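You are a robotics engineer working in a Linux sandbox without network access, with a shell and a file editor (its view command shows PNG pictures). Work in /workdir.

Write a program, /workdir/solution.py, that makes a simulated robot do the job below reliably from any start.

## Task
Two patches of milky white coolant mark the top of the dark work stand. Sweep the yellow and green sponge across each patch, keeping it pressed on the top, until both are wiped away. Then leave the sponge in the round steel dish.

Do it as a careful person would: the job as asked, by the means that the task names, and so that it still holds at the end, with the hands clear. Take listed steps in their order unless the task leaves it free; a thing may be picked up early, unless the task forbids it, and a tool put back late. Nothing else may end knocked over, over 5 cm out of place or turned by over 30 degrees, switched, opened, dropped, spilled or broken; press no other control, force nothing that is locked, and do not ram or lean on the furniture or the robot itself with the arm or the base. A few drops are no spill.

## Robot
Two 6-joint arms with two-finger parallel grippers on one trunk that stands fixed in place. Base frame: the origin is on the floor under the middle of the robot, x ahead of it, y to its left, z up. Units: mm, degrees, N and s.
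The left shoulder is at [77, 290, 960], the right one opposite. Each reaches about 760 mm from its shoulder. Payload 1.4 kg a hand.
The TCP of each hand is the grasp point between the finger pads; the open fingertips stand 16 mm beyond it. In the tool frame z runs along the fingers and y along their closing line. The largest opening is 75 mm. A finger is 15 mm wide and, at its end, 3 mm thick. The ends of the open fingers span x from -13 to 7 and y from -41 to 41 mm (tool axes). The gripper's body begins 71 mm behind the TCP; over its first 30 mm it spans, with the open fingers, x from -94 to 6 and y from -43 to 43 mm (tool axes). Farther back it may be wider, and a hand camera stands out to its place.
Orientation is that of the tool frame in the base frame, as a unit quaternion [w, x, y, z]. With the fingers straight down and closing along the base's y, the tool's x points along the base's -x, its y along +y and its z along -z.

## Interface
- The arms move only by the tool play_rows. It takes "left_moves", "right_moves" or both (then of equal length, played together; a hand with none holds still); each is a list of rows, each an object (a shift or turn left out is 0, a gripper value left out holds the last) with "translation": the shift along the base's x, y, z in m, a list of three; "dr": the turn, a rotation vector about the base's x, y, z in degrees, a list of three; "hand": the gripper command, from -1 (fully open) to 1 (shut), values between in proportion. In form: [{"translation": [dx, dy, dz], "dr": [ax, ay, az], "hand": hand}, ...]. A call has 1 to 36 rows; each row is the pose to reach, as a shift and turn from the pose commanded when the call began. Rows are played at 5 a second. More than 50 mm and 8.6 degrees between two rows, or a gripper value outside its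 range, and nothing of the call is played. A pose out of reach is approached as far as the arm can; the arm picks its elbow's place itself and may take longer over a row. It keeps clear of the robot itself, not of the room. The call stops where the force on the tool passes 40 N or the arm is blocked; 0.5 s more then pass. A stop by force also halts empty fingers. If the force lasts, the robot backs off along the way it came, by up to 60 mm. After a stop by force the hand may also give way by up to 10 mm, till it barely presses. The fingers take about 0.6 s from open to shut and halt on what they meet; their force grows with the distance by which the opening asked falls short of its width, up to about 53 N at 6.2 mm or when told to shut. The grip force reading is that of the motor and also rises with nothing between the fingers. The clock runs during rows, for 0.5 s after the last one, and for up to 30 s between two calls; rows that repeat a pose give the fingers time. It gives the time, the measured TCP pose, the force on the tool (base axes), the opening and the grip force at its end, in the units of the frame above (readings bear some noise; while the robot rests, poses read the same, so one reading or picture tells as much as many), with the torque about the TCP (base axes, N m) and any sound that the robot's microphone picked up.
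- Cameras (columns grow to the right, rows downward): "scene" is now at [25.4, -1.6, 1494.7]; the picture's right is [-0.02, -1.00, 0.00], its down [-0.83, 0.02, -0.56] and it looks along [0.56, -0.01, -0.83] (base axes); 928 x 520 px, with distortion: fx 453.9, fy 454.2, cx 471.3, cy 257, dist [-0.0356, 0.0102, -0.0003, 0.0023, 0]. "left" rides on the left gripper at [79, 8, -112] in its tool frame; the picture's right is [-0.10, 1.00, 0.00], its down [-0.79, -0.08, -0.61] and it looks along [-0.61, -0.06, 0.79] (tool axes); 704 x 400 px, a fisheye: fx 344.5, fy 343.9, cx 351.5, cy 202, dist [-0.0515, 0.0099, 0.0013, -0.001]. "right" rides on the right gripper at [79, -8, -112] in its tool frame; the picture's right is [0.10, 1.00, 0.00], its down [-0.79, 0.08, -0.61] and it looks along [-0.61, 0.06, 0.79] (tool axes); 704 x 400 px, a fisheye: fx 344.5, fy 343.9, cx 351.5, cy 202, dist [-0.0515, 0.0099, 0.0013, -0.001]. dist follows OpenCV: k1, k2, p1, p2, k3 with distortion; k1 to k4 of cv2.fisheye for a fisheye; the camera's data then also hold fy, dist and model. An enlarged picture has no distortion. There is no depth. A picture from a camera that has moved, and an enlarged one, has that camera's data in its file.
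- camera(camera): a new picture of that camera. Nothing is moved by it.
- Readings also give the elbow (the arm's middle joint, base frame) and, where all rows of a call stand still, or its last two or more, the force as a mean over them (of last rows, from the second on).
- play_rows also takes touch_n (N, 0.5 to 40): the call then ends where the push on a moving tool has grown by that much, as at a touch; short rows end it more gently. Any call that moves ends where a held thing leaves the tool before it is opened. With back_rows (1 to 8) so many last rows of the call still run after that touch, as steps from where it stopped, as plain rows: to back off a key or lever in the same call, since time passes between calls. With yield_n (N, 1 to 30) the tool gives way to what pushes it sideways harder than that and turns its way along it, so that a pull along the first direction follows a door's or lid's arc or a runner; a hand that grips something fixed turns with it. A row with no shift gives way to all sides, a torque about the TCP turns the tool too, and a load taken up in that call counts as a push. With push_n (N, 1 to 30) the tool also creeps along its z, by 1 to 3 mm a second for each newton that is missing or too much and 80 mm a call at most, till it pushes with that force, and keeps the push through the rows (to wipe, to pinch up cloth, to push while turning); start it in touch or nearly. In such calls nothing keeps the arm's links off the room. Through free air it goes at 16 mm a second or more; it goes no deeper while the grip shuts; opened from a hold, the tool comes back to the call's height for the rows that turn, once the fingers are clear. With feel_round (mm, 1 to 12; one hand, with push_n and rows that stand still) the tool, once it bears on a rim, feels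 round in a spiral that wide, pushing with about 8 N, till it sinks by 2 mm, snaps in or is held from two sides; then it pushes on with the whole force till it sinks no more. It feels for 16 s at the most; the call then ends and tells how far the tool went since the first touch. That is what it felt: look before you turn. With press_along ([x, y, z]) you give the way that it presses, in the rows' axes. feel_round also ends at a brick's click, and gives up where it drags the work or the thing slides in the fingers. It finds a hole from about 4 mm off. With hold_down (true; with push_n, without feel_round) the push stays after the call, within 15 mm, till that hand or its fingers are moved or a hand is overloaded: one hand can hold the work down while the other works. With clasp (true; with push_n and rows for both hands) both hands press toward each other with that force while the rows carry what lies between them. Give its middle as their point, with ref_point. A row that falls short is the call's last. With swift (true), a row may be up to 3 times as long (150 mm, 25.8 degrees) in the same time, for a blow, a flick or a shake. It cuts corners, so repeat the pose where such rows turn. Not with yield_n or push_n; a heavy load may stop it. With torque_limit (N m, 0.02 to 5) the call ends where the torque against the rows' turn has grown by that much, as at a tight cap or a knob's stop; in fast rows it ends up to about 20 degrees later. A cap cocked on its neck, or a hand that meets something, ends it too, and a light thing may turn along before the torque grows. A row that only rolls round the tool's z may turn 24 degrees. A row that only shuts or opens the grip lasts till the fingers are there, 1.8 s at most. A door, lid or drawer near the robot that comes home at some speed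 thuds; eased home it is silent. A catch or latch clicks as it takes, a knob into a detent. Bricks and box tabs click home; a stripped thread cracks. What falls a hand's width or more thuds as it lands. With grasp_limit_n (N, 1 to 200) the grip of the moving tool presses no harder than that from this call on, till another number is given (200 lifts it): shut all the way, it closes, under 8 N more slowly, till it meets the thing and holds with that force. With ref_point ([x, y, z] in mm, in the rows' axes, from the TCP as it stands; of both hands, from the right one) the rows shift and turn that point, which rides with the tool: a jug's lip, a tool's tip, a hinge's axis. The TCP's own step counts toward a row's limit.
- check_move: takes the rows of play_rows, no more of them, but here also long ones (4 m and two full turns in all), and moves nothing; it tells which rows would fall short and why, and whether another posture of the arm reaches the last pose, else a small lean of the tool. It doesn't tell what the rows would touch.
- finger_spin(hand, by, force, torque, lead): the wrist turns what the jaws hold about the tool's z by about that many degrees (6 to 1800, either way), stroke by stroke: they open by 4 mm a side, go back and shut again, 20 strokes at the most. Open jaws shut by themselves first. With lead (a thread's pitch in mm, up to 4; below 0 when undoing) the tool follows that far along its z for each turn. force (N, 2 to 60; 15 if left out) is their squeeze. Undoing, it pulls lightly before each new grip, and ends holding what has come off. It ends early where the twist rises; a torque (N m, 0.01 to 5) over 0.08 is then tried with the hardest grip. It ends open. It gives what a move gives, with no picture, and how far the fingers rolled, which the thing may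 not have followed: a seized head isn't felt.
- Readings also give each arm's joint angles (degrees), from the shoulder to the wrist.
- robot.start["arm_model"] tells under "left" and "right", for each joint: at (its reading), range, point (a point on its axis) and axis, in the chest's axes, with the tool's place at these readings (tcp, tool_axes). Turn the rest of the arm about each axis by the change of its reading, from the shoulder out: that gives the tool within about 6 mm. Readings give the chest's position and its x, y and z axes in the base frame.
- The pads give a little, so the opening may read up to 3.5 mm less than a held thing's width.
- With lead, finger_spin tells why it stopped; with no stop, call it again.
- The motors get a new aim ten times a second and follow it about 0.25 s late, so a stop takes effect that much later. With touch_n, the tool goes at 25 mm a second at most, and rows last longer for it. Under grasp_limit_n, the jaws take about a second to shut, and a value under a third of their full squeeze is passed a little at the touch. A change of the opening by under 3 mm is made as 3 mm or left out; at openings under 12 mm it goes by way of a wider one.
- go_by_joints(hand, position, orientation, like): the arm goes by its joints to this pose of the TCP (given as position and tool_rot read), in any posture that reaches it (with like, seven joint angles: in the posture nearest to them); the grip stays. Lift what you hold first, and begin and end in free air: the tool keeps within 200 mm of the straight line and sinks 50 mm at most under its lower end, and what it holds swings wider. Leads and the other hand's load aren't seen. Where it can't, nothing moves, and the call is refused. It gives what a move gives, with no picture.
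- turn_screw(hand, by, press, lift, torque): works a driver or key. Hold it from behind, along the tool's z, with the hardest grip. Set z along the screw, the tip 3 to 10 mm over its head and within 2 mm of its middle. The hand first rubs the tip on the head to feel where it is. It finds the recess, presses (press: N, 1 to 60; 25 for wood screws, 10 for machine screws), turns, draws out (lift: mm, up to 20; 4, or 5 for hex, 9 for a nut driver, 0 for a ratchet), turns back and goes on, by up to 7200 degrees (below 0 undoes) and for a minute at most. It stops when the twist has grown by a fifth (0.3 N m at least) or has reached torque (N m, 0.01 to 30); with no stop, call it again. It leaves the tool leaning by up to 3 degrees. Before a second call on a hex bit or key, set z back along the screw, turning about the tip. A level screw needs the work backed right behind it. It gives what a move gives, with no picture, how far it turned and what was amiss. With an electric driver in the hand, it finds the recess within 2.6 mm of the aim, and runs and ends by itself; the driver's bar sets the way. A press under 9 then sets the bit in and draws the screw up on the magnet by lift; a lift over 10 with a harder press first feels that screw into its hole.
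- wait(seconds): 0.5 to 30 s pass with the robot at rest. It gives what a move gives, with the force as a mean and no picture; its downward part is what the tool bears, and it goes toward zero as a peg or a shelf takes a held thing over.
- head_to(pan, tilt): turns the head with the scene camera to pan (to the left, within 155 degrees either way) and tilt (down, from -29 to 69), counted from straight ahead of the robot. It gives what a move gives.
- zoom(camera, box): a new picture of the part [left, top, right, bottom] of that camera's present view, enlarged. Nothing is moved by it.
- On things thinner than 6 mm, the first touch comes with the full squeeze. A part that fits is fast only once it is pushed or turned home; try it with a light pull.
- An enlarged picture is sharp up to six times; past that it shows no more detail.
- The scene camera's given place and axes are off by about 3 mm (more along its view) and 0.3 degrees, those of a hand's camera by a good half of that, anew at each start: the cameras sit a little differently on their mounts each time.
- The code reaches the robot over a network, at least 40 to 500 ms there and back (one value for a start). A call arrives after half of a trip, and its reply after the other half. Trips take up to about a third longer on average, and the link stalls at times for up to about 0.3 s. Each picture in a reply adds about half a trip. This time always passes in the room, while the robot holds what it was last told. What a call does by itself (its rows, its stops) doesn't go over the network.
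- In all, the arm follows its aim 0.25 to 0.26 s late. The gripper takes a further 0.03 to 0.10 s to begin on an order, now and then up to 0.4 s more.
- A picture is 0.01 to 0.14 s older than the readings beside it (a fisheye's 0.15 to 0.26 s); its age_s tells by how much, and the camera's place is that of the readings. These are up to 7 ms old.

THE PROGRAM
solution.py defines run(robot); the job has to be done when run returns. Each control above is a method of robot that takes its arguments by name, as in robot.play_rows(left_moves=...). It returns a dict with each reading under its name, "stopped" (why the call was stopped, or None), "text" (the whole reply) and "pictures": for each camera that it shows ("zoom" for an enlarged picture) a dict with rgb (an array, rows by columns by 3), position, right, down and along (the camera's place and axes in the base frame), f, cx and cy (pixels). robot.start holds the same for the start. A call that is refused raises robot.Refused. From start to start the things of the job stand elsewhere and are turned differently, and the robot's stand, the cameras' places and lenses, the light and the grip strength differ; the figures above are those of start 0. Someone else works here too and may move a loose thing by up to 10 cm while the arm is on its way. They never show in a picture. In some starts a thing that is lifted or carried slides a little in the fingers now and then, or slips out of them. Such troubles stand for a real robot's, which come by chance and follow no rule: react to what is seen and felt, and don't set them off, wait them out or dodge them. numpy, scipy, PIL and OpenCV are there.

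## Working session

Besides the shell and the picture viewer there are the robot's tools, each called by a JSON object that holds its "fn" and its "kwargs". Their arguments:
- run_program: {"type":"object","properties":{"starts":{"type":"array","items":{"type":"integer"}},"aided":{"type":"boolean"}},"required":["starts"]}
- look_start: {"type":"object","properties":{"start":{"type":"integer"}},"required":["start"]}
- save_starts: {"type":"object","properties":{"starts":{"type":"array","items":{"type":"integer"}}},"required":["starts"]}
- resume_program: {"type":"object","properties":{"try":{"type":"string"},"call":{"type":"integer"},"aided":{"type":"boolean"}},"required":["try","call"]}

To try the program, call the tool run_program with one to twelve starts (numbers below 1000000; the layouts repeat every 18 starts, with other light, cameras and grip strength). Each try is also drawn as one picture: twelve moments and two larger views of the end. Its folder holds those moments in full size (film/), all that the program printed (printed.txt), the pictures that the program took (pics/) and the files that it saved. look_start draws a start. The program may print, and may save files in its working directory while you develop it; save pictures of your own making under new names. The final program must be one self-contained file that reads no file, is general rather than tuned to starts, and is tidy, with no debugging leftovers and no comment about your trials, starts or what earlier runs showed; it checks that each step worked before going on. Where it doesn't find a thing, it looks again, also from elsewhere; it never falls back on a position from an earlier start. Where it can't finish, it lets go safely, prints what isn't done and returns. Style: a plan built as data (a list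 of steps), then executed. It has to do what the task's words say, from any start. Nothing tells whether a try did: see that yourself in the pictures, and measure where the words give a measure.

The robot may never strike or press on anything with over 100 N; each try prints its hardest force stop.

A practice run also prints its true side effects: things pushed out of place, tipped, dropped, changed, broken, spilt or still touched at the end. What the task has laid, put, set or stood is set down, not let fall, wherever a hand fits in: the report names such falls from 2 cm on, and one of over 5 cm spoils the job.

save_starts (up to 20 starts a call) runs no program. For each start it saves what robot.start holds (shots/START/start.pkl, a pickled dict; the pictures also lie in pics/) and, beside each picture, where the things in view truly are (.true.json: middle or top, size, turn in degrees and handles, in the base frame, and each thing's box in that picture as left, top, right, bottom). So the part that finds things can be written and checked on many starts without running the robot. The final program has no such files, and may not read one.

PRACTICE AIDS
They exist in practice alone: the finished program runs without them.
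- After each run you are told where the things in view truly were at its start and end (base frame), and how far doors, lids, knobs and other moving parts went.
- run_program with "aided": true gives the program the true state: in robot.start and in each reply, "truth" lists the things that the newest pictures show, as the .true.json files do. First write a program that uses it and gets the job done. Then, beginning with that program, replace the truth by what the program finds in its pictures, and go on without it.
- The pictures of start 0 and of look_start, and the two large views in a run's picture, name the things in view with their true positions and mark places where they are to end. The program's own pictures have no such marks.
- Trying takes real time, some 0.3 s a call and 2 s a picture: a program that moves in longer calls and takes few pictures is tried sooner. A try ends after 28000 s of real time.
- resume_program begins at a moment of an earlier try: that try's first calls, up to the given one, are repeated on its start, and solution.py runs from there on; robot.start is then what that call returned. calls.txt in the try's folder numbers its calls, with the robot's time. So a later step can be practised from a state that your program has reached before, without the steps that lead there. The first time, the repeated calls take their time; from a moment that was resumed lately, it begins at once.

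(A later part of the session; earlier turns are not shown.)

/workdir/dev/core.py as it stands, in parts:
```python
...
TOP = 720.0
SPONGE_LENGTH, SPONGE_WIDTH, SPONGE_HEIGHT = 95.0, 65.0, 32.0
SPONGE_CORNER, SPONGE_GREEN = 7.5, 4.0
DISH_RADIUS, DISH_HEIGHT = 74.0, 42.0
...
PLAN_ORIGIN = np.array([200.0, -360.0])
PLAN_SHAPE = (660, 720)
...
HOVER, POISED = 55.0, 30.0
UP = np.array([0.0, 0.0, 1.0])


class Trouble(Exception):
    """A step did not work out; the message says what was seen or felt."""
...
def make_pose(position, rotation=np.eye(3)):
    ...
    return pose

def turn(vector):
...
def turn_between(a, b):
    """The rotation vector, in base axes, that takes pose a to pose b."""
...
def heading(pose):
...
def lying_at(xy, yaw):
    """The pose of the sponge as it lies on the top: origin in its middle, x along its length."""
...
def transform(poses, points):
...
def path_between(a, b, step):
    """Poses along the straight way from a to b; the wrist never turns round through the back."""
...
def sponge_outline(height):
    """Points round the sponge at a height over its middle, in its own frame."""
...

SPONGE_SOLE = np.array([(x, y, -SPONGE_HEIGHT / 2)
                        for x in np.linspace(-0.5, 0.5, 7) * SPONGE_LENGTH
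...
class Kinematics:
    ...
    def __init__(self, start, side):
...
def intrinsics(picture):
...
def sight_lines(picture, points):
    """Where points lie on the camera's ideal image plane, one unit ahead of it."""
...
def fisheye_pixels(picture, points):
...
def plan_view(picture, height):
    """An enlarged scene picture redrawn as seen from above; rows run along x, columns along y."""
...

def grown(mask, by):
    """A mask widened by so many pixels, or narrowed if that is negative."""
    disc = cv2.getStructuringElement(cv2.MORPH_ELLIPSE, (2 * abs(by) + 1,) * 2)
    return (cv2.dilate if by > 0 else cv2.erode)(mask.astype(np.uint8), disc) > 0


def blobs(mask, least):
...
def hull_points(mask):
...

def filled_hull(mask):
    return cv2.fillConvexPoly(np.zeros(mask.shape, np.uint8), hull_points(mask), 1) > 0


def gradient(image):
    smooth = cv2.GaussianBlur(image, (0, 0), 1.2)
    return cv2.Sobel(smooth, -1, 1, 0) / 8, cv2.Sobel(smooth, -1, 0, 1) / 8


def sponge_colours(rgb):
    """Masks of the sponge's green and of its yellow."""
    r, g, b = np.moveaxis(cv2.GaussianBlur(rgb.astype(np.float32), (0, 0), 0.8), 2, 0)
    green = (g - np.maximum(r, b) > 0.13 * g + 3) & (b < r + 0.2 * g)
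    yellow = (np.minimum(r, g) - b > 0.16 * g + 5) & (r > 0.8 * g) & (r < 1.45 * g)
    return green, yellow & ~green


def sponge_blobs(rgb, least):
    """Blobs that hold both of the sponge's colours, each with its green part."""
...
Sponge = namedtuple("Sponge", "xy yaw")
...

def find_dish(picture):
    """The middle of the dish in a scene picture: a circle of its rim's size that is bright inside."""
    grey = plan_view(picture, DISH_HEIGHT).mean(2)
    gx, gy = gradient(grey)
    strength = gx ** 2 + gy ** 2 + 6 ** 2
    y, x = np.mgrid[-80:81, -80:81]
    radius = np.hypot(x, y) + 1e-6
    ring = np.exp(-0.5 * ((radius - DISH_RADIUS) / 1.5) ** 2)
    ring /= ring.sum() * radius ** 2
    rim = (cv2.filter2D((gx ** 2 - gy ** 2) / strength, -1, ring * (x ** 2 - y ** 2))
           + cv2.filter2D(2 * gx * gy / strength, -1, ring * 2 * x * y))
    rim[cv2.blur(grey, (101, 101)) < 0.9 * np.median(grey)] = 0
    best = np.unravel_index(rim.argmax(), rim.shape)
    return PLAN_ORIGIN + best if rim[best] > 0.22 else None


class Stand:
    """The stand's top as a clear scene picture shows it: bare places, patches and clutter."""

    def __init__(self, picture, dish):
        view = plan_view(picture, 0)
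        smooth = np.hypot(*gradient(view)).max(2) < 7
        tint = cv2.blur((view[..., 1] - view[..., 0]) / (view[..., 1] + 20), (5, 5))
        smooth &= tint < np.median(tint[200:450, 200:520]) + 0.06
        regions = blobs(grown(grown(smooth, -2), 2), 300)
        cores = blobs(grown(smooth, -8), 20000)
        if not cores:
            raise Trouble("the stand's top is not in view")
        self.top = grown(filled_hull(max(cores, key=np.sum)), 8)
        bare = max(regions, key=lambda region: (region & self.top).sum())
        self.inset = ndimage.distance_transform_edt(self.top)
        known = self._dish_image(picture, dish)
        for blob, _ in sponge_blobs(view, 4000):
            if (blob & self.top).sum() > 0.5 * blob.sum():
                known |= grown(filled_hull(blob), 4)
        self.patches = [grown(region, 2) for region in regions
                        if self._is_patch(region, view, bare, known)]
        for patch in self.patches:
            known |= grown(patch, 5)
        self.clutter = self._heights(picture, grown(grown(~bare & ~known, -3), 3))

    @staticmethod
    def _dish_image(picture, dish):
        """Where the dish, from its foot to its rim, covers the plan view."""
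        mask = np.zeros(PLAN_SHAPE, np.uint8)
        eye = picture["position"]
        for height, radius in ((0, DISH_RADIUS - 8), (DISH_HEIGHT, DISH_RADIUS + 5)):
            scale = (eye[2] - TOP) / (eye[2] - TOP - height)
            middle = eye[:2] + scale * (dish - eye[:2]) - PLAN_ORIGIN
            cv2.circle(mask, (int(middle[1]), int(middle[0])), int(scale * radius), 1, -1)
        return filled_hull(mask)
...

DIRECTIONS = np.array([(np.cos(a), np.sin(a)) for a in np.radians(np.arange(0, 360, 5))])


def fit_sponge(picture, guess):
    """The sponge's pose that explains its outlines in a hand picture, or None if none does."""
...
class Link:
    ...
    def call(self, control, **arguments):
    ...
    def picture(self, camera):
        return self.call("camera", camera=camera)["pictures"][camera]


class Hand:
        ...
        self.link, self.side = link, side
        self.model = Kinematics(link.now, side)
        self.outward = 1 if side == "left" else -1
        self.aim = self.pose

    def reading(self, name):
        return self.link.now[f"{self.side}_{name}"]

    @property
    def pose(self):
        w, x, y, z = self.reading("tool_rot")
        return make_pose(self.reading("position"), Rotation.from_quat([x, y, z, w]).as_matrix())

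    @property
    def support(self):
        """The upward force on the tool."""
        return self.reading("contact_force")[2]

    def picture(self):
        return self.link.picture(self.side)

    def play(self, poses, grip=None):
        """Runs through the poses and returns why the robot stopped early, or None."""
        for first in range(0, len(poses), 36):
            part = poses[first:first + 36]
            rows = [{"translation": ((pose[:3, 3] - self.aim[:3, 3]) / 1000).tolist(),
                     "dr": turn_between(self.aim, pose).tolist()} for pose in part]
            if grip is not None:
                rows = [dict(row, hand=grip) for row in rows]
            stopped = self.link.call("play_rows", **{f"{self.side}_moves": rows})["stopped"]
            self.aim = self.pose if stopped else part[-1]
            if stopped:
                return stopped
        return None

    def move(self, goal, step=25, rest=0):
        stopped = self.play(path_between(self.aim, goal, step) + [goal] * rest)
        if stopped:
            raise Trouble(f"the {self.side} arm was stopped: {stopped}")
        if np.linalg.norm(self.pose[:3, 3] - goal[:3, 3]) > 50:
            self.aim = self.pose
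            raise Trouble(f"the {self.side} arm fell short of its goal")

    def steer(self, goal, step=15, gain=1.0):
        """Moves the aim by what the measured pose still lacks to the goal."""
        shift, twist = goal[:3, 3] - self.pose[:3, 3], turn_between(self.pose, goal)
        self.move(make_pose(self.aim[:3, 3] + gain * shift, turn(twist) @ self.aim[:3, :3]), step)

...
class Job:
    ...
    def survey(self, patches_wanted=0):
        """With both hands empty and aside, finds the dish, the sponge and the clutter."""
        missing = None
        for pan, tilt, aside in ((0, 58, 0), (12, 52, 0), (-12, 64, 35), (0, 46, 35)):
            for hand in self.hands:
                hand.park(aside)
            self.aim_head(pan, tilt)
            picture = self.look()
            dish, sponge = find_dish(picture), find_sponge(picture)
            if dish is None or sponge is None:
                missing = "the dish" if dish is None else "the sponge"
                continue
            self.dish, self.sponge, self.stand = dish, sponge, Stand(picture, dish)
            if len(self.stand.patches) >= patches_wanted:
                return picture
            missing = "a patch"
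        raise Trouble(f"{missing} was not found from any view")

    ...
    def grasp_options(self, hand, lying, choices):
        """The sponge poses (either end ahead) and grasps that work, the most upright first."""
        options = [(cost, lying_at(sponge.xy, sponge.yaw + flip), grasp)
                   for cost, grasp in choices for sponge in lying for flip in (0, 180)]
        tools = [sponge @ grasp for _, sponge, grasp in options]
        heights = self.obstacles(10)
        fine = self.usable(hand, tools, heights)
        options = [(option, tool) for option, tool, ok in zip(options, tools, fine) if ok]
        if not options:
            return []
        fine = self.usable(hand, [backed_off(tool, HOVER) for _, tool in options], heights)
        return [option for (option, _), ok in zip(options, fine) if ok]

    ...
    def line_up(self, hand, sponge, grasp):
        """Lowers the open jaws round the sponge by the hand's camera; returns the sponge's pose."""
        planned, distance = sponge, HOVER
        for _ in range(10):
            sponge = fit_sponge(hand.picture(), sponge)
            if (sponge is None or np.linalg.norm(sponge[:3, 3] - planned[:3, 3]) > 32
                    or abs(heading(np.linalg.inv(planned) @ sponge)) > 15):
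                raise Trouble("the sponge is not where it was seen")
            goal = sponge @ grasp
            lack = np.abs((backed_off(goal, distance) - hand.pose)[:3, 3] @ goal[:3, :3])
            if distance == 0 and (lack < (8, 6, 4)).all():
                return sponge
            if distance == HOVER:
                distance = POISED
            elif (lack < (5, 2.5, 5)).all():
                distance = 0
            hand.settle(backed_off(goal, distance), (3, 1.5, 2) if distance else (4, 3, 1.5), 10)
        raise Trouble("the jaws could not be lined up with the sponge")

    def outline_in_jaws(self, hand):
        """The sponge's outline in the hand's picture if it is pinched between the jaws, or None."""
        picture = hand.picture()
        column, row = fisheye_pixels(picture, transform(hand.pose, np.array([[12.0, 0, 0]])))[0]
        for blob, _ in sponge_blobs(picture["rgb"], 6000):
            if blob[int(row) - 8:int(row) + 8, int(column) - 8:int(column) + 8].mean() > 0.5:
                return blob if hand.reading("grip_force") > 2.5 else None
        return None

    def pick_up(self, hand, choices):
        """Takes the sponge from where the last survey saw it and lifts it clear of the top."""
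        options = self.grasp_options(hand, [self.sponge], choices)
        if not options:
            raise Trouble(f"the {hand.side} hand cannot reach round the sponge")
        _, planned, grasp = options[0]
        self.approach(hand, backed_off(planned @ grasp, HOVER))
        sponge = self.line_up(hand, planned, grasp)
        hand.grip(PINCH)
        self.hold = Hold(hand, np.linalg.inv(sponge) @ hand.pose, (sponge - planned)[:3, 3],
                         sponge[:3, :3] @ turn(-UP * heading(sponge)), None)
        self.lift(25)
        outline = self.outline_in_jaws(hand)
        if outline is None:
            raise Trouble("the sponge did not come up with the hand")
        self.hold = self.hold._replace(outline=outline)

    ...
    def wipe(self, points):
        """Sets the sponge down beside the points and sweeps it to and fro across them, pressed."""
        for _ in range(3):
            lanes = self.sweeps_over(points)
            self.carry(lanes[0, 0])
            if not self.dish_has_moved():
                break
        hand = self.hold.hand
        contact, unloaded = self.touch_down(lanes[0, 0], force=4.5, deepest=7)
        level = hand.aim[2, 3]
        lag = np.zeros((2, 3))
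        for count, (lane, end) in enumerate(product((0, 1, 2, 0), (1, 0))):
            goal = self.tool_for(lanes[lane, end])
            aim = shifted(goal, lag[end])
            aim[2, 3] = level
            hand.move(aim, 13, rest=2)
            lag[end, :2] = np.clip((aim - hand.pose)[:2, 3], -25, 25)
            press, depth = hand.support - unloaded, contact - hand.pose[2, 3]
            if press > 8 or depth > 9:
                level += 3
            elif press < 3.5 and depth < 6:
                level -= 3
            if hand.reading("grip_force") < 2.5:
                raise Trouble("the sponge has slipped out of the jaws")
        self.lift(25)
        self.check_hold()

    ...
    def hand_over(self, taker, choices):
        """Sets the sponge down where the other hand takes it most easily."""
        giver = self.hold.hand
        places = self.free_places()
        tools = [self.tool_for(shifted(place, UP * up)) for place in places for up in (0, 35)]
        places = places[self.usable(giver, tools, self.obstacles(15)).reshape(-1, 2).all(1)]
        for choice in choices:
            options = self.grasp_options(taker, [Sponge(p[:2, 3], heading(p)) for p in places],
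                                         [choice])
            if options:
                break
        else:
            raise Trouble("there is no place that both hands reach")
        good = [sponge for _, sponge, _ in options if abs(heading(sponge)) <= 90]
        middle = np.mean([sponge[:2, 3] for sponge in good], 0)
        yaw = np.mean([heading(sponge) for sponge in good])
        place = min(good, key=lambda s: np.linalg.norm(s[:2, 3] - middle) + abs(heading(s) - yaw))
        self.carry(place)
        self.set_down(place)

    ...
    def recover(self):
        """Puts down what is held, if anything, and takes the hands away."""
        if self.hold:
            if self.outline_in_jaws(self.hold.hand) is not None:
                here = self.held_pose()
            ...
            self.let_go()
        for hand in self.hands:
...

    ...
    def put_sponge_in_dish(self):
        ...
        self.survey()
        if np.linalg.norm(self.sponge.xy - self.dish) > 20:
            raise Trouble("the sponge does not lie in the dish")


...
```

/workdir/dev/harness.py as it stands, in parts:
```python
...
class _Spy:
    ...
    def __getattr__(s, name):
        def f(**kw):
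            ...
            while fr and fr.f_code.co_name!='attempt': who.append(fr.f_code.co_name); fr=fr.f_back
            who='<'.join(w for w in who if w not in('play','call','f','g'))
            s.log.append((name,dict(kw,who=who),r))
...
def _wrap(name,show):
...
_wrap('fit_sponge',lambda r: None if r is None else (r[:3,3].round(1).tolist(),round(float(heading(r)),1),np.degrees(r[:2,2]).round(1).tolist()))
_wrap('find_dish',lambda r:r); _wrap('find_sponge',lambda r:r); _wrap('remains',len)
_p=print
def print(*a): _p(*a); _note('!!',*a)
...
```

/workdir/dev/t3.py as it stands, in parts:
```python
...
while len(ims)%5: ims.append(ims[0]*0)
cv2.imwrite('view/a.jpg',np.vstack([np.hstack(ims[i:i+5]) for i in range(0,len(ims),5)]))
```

```bash
cd /workdir; cut -c1-190 runs/007_start17/trace.txt | sed 's/<wipe_patches//; s/<take//' | head -78
```

```text
1 move<park<survey<find_things t2.1 l n7 [243.7, 284.7, 1001.6] F[1.6, -1.8, 1.0] g75.1/0.0 q[4, -14, 0, 111, 77, 90, 4] 
2 move<park<survey<find_things t3.8 r n5 [239.7, -282.3, 1001.3] F[3.0, 1.0, 1.8] g75.1/0.1 q[5, -14, 0, 111, 78, 90, 4] 
3 aim_head<survey<find_things sponge[472.0, -42.0, 736.0] steel [368.0, 124.0, 741.0]
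4 picture<aim_head<survey<find_things sponge[472.0, -42.0, 736.0] steel [368.0, 124.0, 741.0]
5 look<survey<find_things sponge[472.0, -42.0, 736.0] steel [368.0, 124.0, 741.0]
    find_dish [371. 125.]
    find_sponge Sponge(xy=array([475.796875  , -41.84649658]), yaw=-30.379127502441406)
6 look<survey sponge[472.0, -42.0, 736.0] steel [368.0, 124.0, 741.0]
    find_dish [371. 125.]
    find_sponge Sponge(xy=array([475.796875  , -41.84649658]), yaw=-30.379127502441406)
7 move<approach<pick_up t9.4 r n10 [435.7, -62.2, 875.7] F[-7.7, -5.6, -0.9] g75.1/0.0 q[30, 40, 0, 71, 61, 98, 60] 
8 move<approach<pick_up t10.9 r n4 [468.0, -39.8, 807.3] F[-7.7, -6.2, 0.6] g75.1/0.0 q[30, 55, 0, 61, 58, 98, 60] 
9 picture<picture<line_up<pick_up sponge[472.0, -42.0, 736.0] steel [368.0, 124.0, 741.0]
    fit_sponge ([470.4, -32.1, 737.2], -29.8, [1.0, -3.9])
10 move<steer<settle<line_up<pick_up t12.6 r n3 [471.4, -31.0, 782.0] F[-2.7, -0.6, 0.1] g75.1/0.1 q[30, 57, 0, 63, 52, 95, 60] 
11 move<steer<settle<line_up<pick_up t13.5 r n1 [469.6, -30.4, 780.7] F[0.4, 1.4, -0.1] g75.1/0.0 q[30, 57, 0, 63, 52, 94, 60] 
12 move<steer<settle<line_up<pick_up t14.4 r n1 [468.7, -33.4, 779.5] F[-1.6, -0.8, 2.1] g75.1/0.0 q[30, 58, 0, 63, 52, 94, 59] 
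13 picture<picture<line_up<pick_up sponge[472.0, -42.0, 736.0] steel [368.0, 124.0, 741.0]
    fit_sponge ([471.4, -35.2, 737.5], -30.1, [0.4, -3.7])
14 move<steer<settle<line_up<pick_up t16.0 r n3 [470.5, -38.0, 749.6] F[-3.3, -1.1, 1.1] g75.1/0.1 q[29, 60, 0, 64, 48, 94, 59] 
15 picture<picture<line_up<pick_up sponge[472.0, -42.0, 736.0] steel [368.0, 124.0, 741.0]
    fit_sponge ([471.3, -36.7, 737.9], -29.9, [-0.2, -3.4])
16 grip<pick_up t18.2 r n5 [471.9, -37.9, 749.2] F[0.1, -0.3, 2.4] g32.0/11.4 q[29, 60, 0, 65, 48, 94, 59] stopped in row 3 (right hand): the held thing left the tool; the 
17 grip<pick_up t19.9 r n5 [471.7, -37.3, 750.2] F[-0.9, 0.9, 0.9] g32.0/11.2 q[29, 60, 0, 64, 48, 94, 59] 
18 move<steer<settle<lift<pick_up t21.0 r n2 [465.4, -40.1, 762.4] F[0.1, -0.2, -3.5] g31.9/10.6 q[29, 59, 0, 64, 51, 94, 59] 
19 move<steer<settle<lift<pick_up t21.9 r n1 [474.1, -36.3, 776.5] F[-1.8, 0.0, -1.9] g31.9/10.9 q[29, 58, 0, 62, 52, 94, 59] 
20 picture<picture<outline_in_jaws<pick_up sponge[475.0, -40.0, 760.0] steel [368.0, 124.0, 741.0]
21 move<carry<wipe t26.3 r n16 [402.9, -90.1, 781.4] F[1.1, 0.9, -3.5] g31.9/10.7 q[31, 40, 0, 96, 34, 83, -27] 
22 picture<picture<outline_in_jaws<check_hold<carry<wipe sponge[405.0, -96.0, 767.0] steel [368.0, 124.0, 741.0]
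23 look<dish_has_moved<wipe sponge[405.0, -96.0, 767.0] steel [368.0, 124.0, 741.0]
    find_dish [370. 124.]
24 move<steer<settle<touch_down<wipe t28.2 r n3 [406.9, -85.4, 770.6] F[1.2, 0.0, 2.2] g31.9/10.6 q[31, 40, 0, 97, 30, 83, -27] 
25 move<steer<settle<touch_down<wipe t29.4 r n2 [400.9, -86.8, 760.6] F[-0.1, -0.5, 1.6] g31.9/10.8 q[32, 42, 0, 98, 29, 83, -27] 
26 move<touch_down<wipe t30.7 r n3 [401.3, -86.6, 759.2] F[0.1, -0.4, 1.6] g31.9/10.4 q[32, 42, 0, 98, 29, 83, -27] 
27 move<touch_down<wipe t32.0 r n3 [401.7, -86.4, 756.5] F[0.0, -0.7, 1.4] g31.9/10.8 q[32, 42, 0, 98, 29, 83, -27] 
28 move<touch_down<wipe t33.3 r n3 [401.9, -86.4, 753.6] F[0.0, -0.6, 2.1] g31.9/10.5 q[32, 43, 0, 98, 28, 83, -27] 
29 move<touch_down<wipe t34.6 r n3 [401.5, -86.4, 751.7] F[-0.6, -0.7, 3.4] g31.9/10.9 q[32, 43, 0, 98, 28, 83, -27] 
30 move<touch_down<wipe t35.9 r n3 [401.5, -86.2, 749.8] F[0.3, 0.3, 3.4] g31.9/10.5 q[32, 43, 0, 98, 27, 83, -27] 
31 move<touch_down<wipe t37.2 r n3 [401.8, -86.0, 748.5] F[0.0, 0.0, 3.5] g32.0/11.3 q[32, 43, 0, 98, 27, 83, -27] 
32 move<touch_down<wipe t38.5 r n3 [401.7, -86.2, 747.3] F[-3.2, -2.1, 6.0] g32.0/11.2 q[32, 43, 0, 98, 27, 83, -27] 
33 move<touch_down<wipe t39.8 r n3 [401.9, -86.0, 746.0] F[-3.1, -1.8, 5.7] g32.0/11.8 q[32, 44, 0, 98, 27, 83, -27] 
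34 move<touch_down<wipe t41.1 r n3 [402.1, -85.8, 744.9] F[-1.6, -1.4, 6.6] g32.0/11.5 q[32, 44, 0, 98, 26, 83, -27] 
35 move<wipe t44.2 r n12 [321.3, -20.3, 743.4] F[5.3, 0.4, 6.0] g32.0/11.7 q[48, 38, 0, 110, 15, 90, -11] 
36 move<wipe t47.3 r n12 [398.4, -73.8, 743.4] F[-5.3, -0.5, 6.7] g32.0/10.8 q[32, 44, 0, 99, 25, 81, -26] 
37 move<wipe t50.8 r n14 [303.0, -10.5, 743.0] F[5.0, 0.0, 6.5] g32.0/11.5 q[51, 37, 0, 112, 13, 90, -8] 
38 move<wipe t54.5 r n15 [410.3, -78.7, 743.1] F[-5.8, -0.6, 6.3] g32.0/11.9 q[31, 45, 0, 96, 26, 81, -27] 
39 move<wipe t58.2 r n15 [289.2, -30.6, 742.1] F[5.8, 0.6, 5.2] g32.0/12.3 q[50, 33, 0, 120, 8, 90, -9] 
40 move<wipe t61.7 r n14 [394.3, -96.6, 742.3] F[-6.1, 0.4, 6.3] g32.0/11.6 q[30, 42, 0, 103, 24, 80, -28] 
41 move<wipe t65.2 r n14 [294.0, -29.4, 741.9] F[5.1, -0.6, 5.4] g32.0/11.7 q[50, 34, 0, 118, 11, 90, -9] 
42 move<wipe t68.7 r n14 [403.8, -89.4, 742.6] F[-6.0, 0.0, 6.0] g32.0/11.6 q[30, 44, 0, 99, 26, 81, -28] 
43 move<steer<settle<lift<wipe t70.0 r n3 [401.6, -98.7, 754.9] F[1.3, 2.6, -1.9] g31.9/10.5 q[30, 42, 0, 99, 29, 82, -28] 
44 move<steer<settle<lift<wipe t71.1 r n2 [405.4, -92.4, 775.6] F[5.3, 3.8, -2.4] g31.9/10.6 q[30, 40, 0, 98, 31, 81, -28] 
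45 picture<picture<outline_in_jaws<check_hold<wipe sponge[408.0, -98.0, 762.0] steel [368.0, 124.0, 741.0]
46 move<carry<wipe t76.3 r n20 [331.3, -244.0, 781.0] F[0.8, 1.4, -0.8] g31.9/10.9 q[6, 19, 0, 131, 24, 94, 55] 
47 picture<picture<outline_in_jaws<check_hold<carry<wipe sponge[331.0, -245.0, 767.0] steel [368.0, 124.0, 741.0]
!! Trying to wipe both patches away: the sponge has slipped out of the jaws.
48 picture<picture<outline_in_jaws<recover sponge[331.0, -245.0, 767.0] steel [368.0, 124.0, 741.0]
49 grip<let_go<recover t78.8 r n5 [331.5, -243.9, 781.1] F[3.6, 1.0, -1.8] g74.5/0.0 q[6, 19, 0, 131, 24, 94, 56] 
50 move<let_go<recover t80.7 r n6 [322.2, -243.2, 847.9] F[-0.4, 0.2, -3.6] g74.5/0.0 q[6, 8, 0, 126, 41, 94, 56] 
51 move<rise<park<recover t81.6 r n1 [321.6, -243.2, 855.9] F[0.6, -1.0, -2.0] g74.5/0.0 q[6, 7, 0, 125, 43, 94, 56] 
52 move<park<recover t84.1 r n9 [240.6, -284.5, 997.3] F[-2.1, -0.7, -4.1] g74.5/0.0 q[4, -14, 0, 112, 77, 90, 4] 
53 look<survey sponge[329.0, -240.0, 736.0] steel [368.0, 124.0, 741.0]
    find_dish [371. 125.]
    find_sponge Sponge(xy=array([ 331.08929443, -241.32109833]), yaw=-50.49232482910156)
54 move<approach<pick_up t87.3 r n9 [293.0, -248.3, 876.1] F[-0.3, -1.6, 1.1] g74.5/0.0 q[6, 0, 0, 128, 48, 93, 56] 
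55 move<approach<pick_up t88.8 r n4 [328.5, -239.9, 804.8] F[-3.0, -1.0, 0.8] g74.5/0.0 q[7, 16, 0, 127, 33, 93, 57] 
56 picture<picture<line_up<pick_up sponge[329.0, -240.0, 736.0] steel [368.0, 124.0, 741.0]
    fit_sponge None
!! Trying to wipe both patches away: the sponge is not where it was seen.
57 move<rise<park<recover t90.4 r n3 [326.2, -240.0, 856.7] F[-3.2, -1.2, -1.7] g74.5/0.1 q[7, 10, 0, 122, 46, 93, 57] 
58 move<park<recover t92.9 r n9 [239.2, -283.6, 995.9] F[-0.1, 0.9, -2.8] g74.5/0.1 q[4, -14, 0, 112, 77, 90, 4] 
59 look<survey sponge[329.0, -240.0, 736.0] steel [368.0, 124.0, 741.0]
    find_dish [371. 125.]
    find_sponge Sponge(xy=array([ 331.08929443, -241.32109833]), yaw=-50.49232482910156)
60 move<approach<pick_up t96.0 r n9 [292.7, -248.2, 875.2] F[-0.4, -1.6, 1.0] g74.5/0.1 q[6, 0, 0, 129, 48, 94, 57] 
61 move<approach<pick_up t97.6 r n4 [329.0, -240.6, 803.5] F[-6.0, 0.3, 1.2] g74.5/0.1 q[7, 16, 0, 128, 32, 94, 57] 
62 picture<picture<line_up<pick_up sponge[329.0, -240.0, 736.0] steel [368.0, 124.0, 741.0]
    fit_sponge None
```

```bash
cd /workdir; cat > dev/masks.py <<'EOF'
import sys; sys.path.insert(0,'dev')
from core import *
import pickle
ims=[]
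for a in sys.argv[1:]:
    d,ns=a.split(':'); log=pickle.load(open(f'runs/{d}/log.pkl','rb'))
    for n in ns.split(','):
        p=list(log[int(n)-1][2]['pictures'].values())[0]
        im=p['rgb'].copy(); g,y=sponge_colours(p['rgb'])
        for m,c in((g,(255,0,0)),(y,(0,0,255))): cv2.drawContours(im,cv2.findContours(m.astype(np.uint8),1,1)[0],-1,c,1)
        im=cv2.resize(im[...,::-1],(528,300),interpolation=cv2.INTER_AREA); cv2.putText(im,f'{d}:{n}',(4,14),0,.5,(0,255,255),1); ims.append(im)
while len(ims)%3: ims.append(ims[0]*0)
cv2.imwrite('view/a.jpg',np.vstack([np.hstack(ims[i:i+3]) for i in range(0,len(ims),3)]))
EOF
grep -n -B3 '!!' runs/007_start4/trace.txt | cut -c1-170 | sed 's/<wipe_patches//; s/<take//' | head -24;  python3 dev/masks.py 007_start17:45,47,56 007_start4:$(grep -B2 '!!' runs/007_start4/trace.txt | grep picture | cut -d' ' -f1 | head -3 | paste -sd,)
```

```text
45-37 move<touch_down<wipe t48.0 r n3 [518.4, 1.8, 746.1] F[-4.6, -2.1, 5.8] g31.4/10.7 q[28, 66, 0, 56, 40, 62, -58] 
46-38 move<touch_down<wipe t49.4 r n3 [518.8, 2.7, 745.2] F[-3.3, -1.8, 6.4] g31.6/11.4 q[28, 66, 0, 56, 40, 62, -58] 
47-39 move<wipe t51.9 r n12 [482.1, 14.4, 750.6] F[0.1, -0.5, 0.7] g30.8/10.5 q[32, 53, 0, 85, 14, 64, -54] stopped in row 7 (right hand): the held thing lef
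48:!! Trying to wipe both patches away: the right arm was stopped: stopped in row 7 (right hand): the held thing left the tool; the commanded pose is now the measured one
--
83-69 move<steer<settle<lift<pick_up t94.1 r n2 [479.5, 17.2, 768.4] F[-1.3, -0.7, -1.2] g29.6/11.1 q[37, 77, 0, 26, 70, 80, -48] 
84-70 move<steer<settle<lift<pick_up t95.1 r n1 [484.0, 20.7, 782.4] F[-3.7, -2.9, 1.0] g29.6/11.0 q[37, 77, 0, 23, 71, 80, -48] 
85-71 picture<picture<outline_in_jaws<pick_up sponge[484.0, 10.0, 767.0] steel [438.0, 152.0, 741.0]
86:!! Trying to wipe both patches away: there is no room to sweep across a patch.
--
154-133 picture<picture<outline_in_jaws<check_hold<wipe sponge[489.0, -8.0, 759.0] steel [438.0, 152.0, 741.0]
155-134 move<carry<wipe t195.7 r n23 [439.8, -196.3, 783.1] F[6.7, 3.3, -2.8] g29.6/11.0 q[14, 35, 0, 105, 29, 99, 53] 
156-135 picture<picture<outline_in_jaws<check_hold<carry<wipe sponge[435.0, -193.0, 769.0] steel [438.0, 152.0, 741.0]
157:!! Trying to wipe both patches away: the sponge has shifted in the jaws.
--
174-150 move<approach<pick_up t218.0 r n4 [435.1, -179.3, 806.2] F[-4.5, -2.1, 0.9] g75.0/0.0 q[14, 38, 0, 92, 45, 93, 46] 
175-151 picture<picture<line_up<pick_up sponge[443.0, -180.0, 736.0] steel [438.0, 152.0, 741.0]
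176-    fit_sponge None
177:!! Trying to wipe both patches away: the sponge is not where it was seen.
--
184-156 move<approach<pick_up t226.8 r n4 [435.5, -178.0, 806.6] F[-3.2, -2.8, 2.3] g75.0/0.0 q[14, 39, 0, 92, 45, 93, 46] 
185-157 picture<picture<line_up<pick_up sponge[443.0, -180.0, 736.0] steel [438.0, 152.0, 741.0]
186-    fit_sponge None
187:!! Trying to wipe both patches away: the sponge is not where it was seen.
```

View /workdir/view/a.jpg

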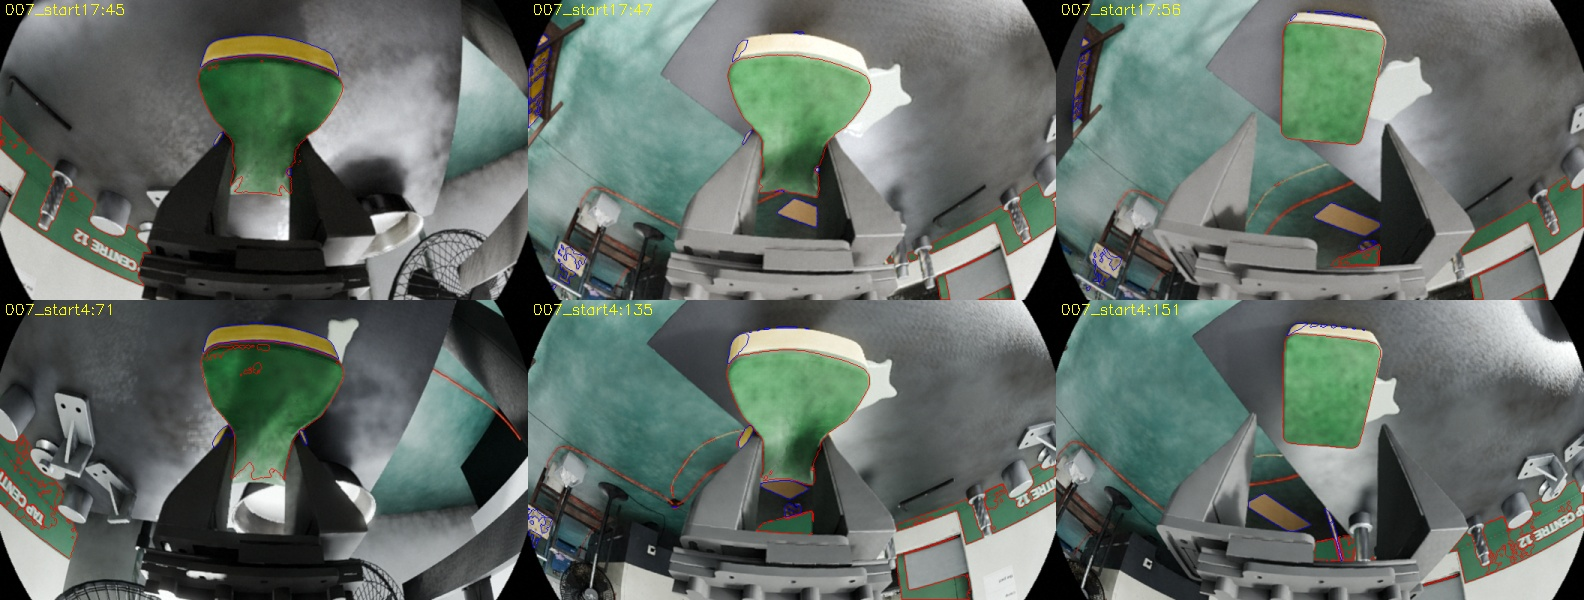

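```bash
cd /workdir; python3 - <<'EOF'
s=open('dev/core.py').read()
def rep(a,b,cnt=1):
    global s
    assert s.count(a)>=1,a
    s=s.replace(a,b)
def between(a,b,new):
    global s
    i=s.index(a); j=s.index(b,i); s=s[:i]+new+s[j:]
between('def sponge_colours','def find_dish','''def sponge_green(rgb):
    """The mask of the sponge's scouring face. Its yellow is no guide: bright light bleaches it."""
    r, g, b = np.moveaxis(cv2.GaussianBlur(rgb.astype(np.float32), (0, 0), 0.8), 2, 0)
    return (g - np.maximum(r, b) > 0.12 * g + 3) & (b - r < 0.5 * (g - r))


def find_sponge(picture):
    """The pose of the lying sponge in a scene picture, from the outline of its upper face."""
    for face in blobs(grown(grown(sponge_green(plan_view(picture, SPONGE_HEIGHT - 2)), -2), 2), 4000):
        (column, row), sides, angle = cv2.minAreaRect(hull_points(face))
        if abs(max(sides) - SPONGE_LENGTH) < 14 and abs(min(sides) - SPONGE_WIDTH) < 12:
            return lying_at(PLAN_ORIGIN + [row, column], (sides[0] > sides[1]) * 90 - angle)
    return None


''')
between('    def __init__(self, picture, dish):','        view = plan','    def __init__(self, picture, dish, sponge):\n')
between('        known = self._dish_image','        self.patches = [grown','''        rim = np.array([(*(dish + DISH_RADIUS * (0.85 + 0.15 * up) * way), TOP + up * DISH_HEIGHT)
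                        for way in DIRECTIONS for up in (0, 1)])
        known = grown(plan_shadow(picture, rim) | plan_shadow(picture, transform(sponge, SPONGE)), 6)
''')
between('    @staticmethod\n    def _dish_image','    @staticmethod\n    def _is_patch','')
rep('''def grown(mask, by):''','''def plan_shadow(picture, points):
    """The part of the plan view that a convex body hides from the scene camera."""
    eye = picture["position"]
    cells = eye[:2] + (points - eye)[:, :2] * (eye[2] - TOP) / (eye[2] - points[:, 2:]) - PLAN_ORIGIN
    return convex_mask(cells[:, ::-1], PLAN_SHAPE)


def grown(mask, by):''')
between('def filled_hull','def gradient','''def convex_mask(pixels, shape):
    hull = cv2.convexHull(np.rint(pixels).astype(np.int32))
    return cv2.fillConvexPoly(np.zeros(shape, np.uint8), hull, 1) > 0


''')
rep("grown(filled_hull(max(cores, key=np.sum)), 8)","grown(convex_mask(hull_points(max(cores, key=np.sum)), PLAN_SHAPE), 8)")
rep('''SPONGE_SOLE = np''','''SPONGE = np.vstack([sponge_outline(SPONGE_HEIGHT / 2), sponge_outline(-SPONGE_HEIGHT / 2)])
SPONGE_FACE = np.vstack([sponge_outline(SPONGE_HEIGHT / 2 - down) for down in (0, SPONGE_GREEN)])
SPONGE_SOLE = np''')
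rep('''UP = np.array([0.0, 0.0, 1.0])
''','''UP = np.array([0.0, 0.0, 1.0])
DIRECTIONS = np.array([(np.cos(a), np.sin(a)) for a in np.radians(np.arange(0, 360, 5))])
''')
between('DIRECTIONS = np.array([(np.cos(a), np.sin(a)) for a in np.radians(np.arange(0, 360, 5))])\n\n\ndef fit_sponge','# -----','''def fit_sponge(picture, guess, leeway):
    """The sponge's pose that explains its green outline in a hand picture, or None if none does.
    The guess is taken to be right within the leeway."""
    zone = SPONGE_FACE + np.sign(SPONGE_FACE) * [leeway, leeway, 0]
    zone = convex_mask(fisheye_pixels(picture, transform(guess, zone)), picture["rgb"].shape[:2])
    faces = blobs(grown(grown(sponge_green(picture["rgb"]) & zone, -2), 2), 1500)
    if not faces:
        return None
    outline = cv2.fisheye.undistortPoints(hull_points(max(faces, key=np.sum)).astype(float),
                                          intrinsics(picture), np.array(picture["dist"], float))
    seen = (outline[:, 0] @ DIRECTIONS.T).max(0)

    def pose_of(x):
        return make_pose(x[:3], turn([x[3], x[4], 0]) @ turn(UP * x[5]))

    def misfit(x):
        drawn = (sight_lines(picture, transform(pose_of(x), SPONGE_FACE)) @ DIRECTIONS.T).max(0)
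        return np.r_[picture["f"] * (drawn - seen), 0.3 * x[3:5]]

    fit = least_squares(misfit, np.r_[guess[:3, 3], 0, 0, heading(guess)], loss="soft_l1")
    fit = least_squares(misfit, fit.x, loss="cauchy")
    good = np.percentile(np.abs(fit.fun), 70) < 2.0 and np.hypot(*fit.x[3:5]) < 14
    return pose_of(fit.x) if good else None


''')
between('    def play(self','    def steer','''    @property
    def squeezing(self):
        return self.reading("grip_force") > 2.5 and self.reading("finger_gap") < 60

    def play(self, poses, grip=None):
        """Runs through the poses and returns why the robot stopped early, or None."""
        for first in range(0, len(poses), 36):
            part = poses[first:first + 36]
            rows = [{"translation": ((pose[:3, 3] - self.aim[:3, 3]) / 1000).tolist(),
                     "dr": turn_between(self.aim, pose).tolist()} for pose in part]
            if grip is not None:
                rows = [dict(row, hand=grip) for row in rows]
            stopped = self.link.call("play_rows", **{f"{self.side}_moves": rows})["stopped"]
            self.aim = self.pose if stopped else part[-1]
            if stopped:
                return stopped
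        return None

    def move(self, goal, step=25, rest=0):
        """Moves the aim to the goal. A sponge that yields in the jaws is reported as lost, so
        such a stop counts only if the squeeze has gone too."""
        for _ in range(4):
            stopped = self.play(path_between(self.aim, goal, step) + [goal] * rest)
            if not (stopped and "left the tool" in stopped and self.squeezing):
                break
        if stopped:
            raise Trouble(f"the {self.side} arm {stopped}")
        if np.linalg.norm(self.pose[:3, 3] - goal[:3, 3]) > 50:
            self.aim = self.pose
            raise Trouble(f"the {self.side} arm fell short of its goal")

''')
rep("Stand(picture, dish)","Stand(picture, dish, sponge)")
rep('''        options = [(cost, lying_at(sponge.xy, sponge.yaw + flip), grasp)
                   for cost, grasp in choices for sponge in lying for flip in (0, 180)]
''','''        flips = np.eye(4), make_pose(np.zeros(3), turn(UP * 180))
        options = [(cost, sponge @ flip, grasp)
                   for cost, grasp in choices for sponge in lying for flip in flips]
''')
rep("fit_sponge(hand.picture(), sponge)","fit_sponge(hand.picture(), sponge, 40 if distance == HOVER else 14)")
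between('        for blob, _ in sponge_blobs(picture["rgb"], 6000)','    def pick_up','''        window = np.s_[int(row) - 25:int(row), int(column) - 12:int(column) + 12]
        for blob in blobs(grown(grown(sponge_green(picture["rgb"]), -3), 3), 4000):
            if hand.squeezing and blob[window].mean() > 0.4:
                blob[int(row):] = False
                return blob
        return None

''')
rep('''            if hand.reading("grip_force") < 2.5:''','''            if not hand.squeezing:''')
rep('''[Sponge(p[:2, 3], heading(p)) for p in places],
                                         [choice])''','''places, [choice])''')
rep('''            if self.outline_in_jaws(self.hold.hand) is not None:''','''            if self.hold.hand.squeezing:''')
rep("self.sponge.xy - self.dish","self.sponge[:2, 3] - self.dish")
open('dev/core.py','w').write(s)
h=open('dev/harness.py').read()
h=h.replace("_wrap('find_sponge',lambda r:r)","_wrap('find_sponge',lambda r:None if r is None else (r[:2,3].round(1).tolist(),round(float(heading(r)))))")
h=h.replace("if w not in('play','call','f','g'))","if w not in('play','call','f','g','move','picture','steer','take','wipe_patches','put_sponge_in_dish','outline_in_jaws'))")
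open('dev/harness.py','w').write(h)
EOF
cat > dev/t4.py <<'EOF'
import sys; sys.path.insert(0,'dev')
from core import *
import pickle
np.set_printoptions(precision=1,suppress=True,linewidth=150)
for d in sys.argv[1:]:
    log=pickle.load(open(f'runs/{d}/log.pkl','rb')); sp=None; seen=0
    for i,(n,k,r) in enumerate(log):
        if n=='zoom' and 'survey' in k['who']: sp=find_sponge(r['pictures']['zoom'])
        if n=='camera' and 'line_up' in k['who'] and seen<10:
            seen+=1
            p=list(r['pictures'].values())[0]; f=fit_sponge(p,sp,40)
            T=[t['centre'] for t in r['truth'] if t['name']=='sponge'][0]
            print(d,i+1,None if f is None else (f[:3,3]-T,np.degrees(f[:2,2]),round(float(heading(f)-heading(sp)),1)))
EOF
python3 dev/t4.py 007_start17 007_start4
```

```text
007_start17 9 (array([-1.3,  9.7,  1. ]), array([ 0.3, -3.6]), 0.5)
007_start17 13 (array([-0.3,  6.6,  1.2]), array([-0.1, -3.4]), 0.3)
007_start17 15 (array([-0.5,  5.2,  1.8]), array([-0.5, -3.4]), 0.3)
007_start17 56 (array([ 1.9,  5.4, -0.9]), array([-0.4, -2. ]), 0.2)
007_start17 62 (array([ 2.4,  5.6, -0.9]), array([-0.8, -2.4]), 0.2)
007_start17 68 (array([ 2.1,  5.3, -0.5]), array([-0.4, -2.3]), 0.2)
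007_start17 74 (array([ 2.1,  5.6, -0.5]), array([-0.4, -2.4]), 0.3)
007_start17 80 (array([ 1.7,  5.7, -0.5]), array([-0.4, -2.4]), 0.3)
007_start17 86 (array([ 2. ,  5.5, -0.7]), array([-0.6, -2.3]), 0.1)
007_start17 92 (array([ 2.1,  5.5, -0.8]), array([-0.8, -2.2]), 0.1)
007_start4 9 (array([ 4.7,  5.9, -2.1]), array([-1.1, -0.8]), 0.8)
007_start4 13 (array([ 4.7,  4. , -1.5]), array([-1. , -0.8]), 0.6)
007_start4 16 (array([ 5.3,  1.1, -1.8]), array([-0.6, -0.6]), 0.6)
007_start4 55 (array([-1.5,  8.3, -2.6]), array([ 1.9, -1.3]), 0.9)
007_start4 62 (array([-1.3,  9.1, -2.2]), array([ 1.6, -2.1]), 0.9)
007_start4 66 (array([-1.4,  8.1, -2.9]), array([ 1.1, -1.9]), 0.8)
007_start4 90 (array([-1.4,  9.1, -1.2]), array([ 1.5, -1.5]), 1.5)
007_start4 92 (array([-1.7,  9. , -2.3]), array([ 1.7, -2.2]), 1.5)
007_start4 98 (array([-1. ,  8. , -2.1]), array([-0.1, -1.7]), 1.1)
007_start4 151 (array([ 2.1,  1.8, -5.5]), array([ 0.5, -1.2]), 0.5)
```

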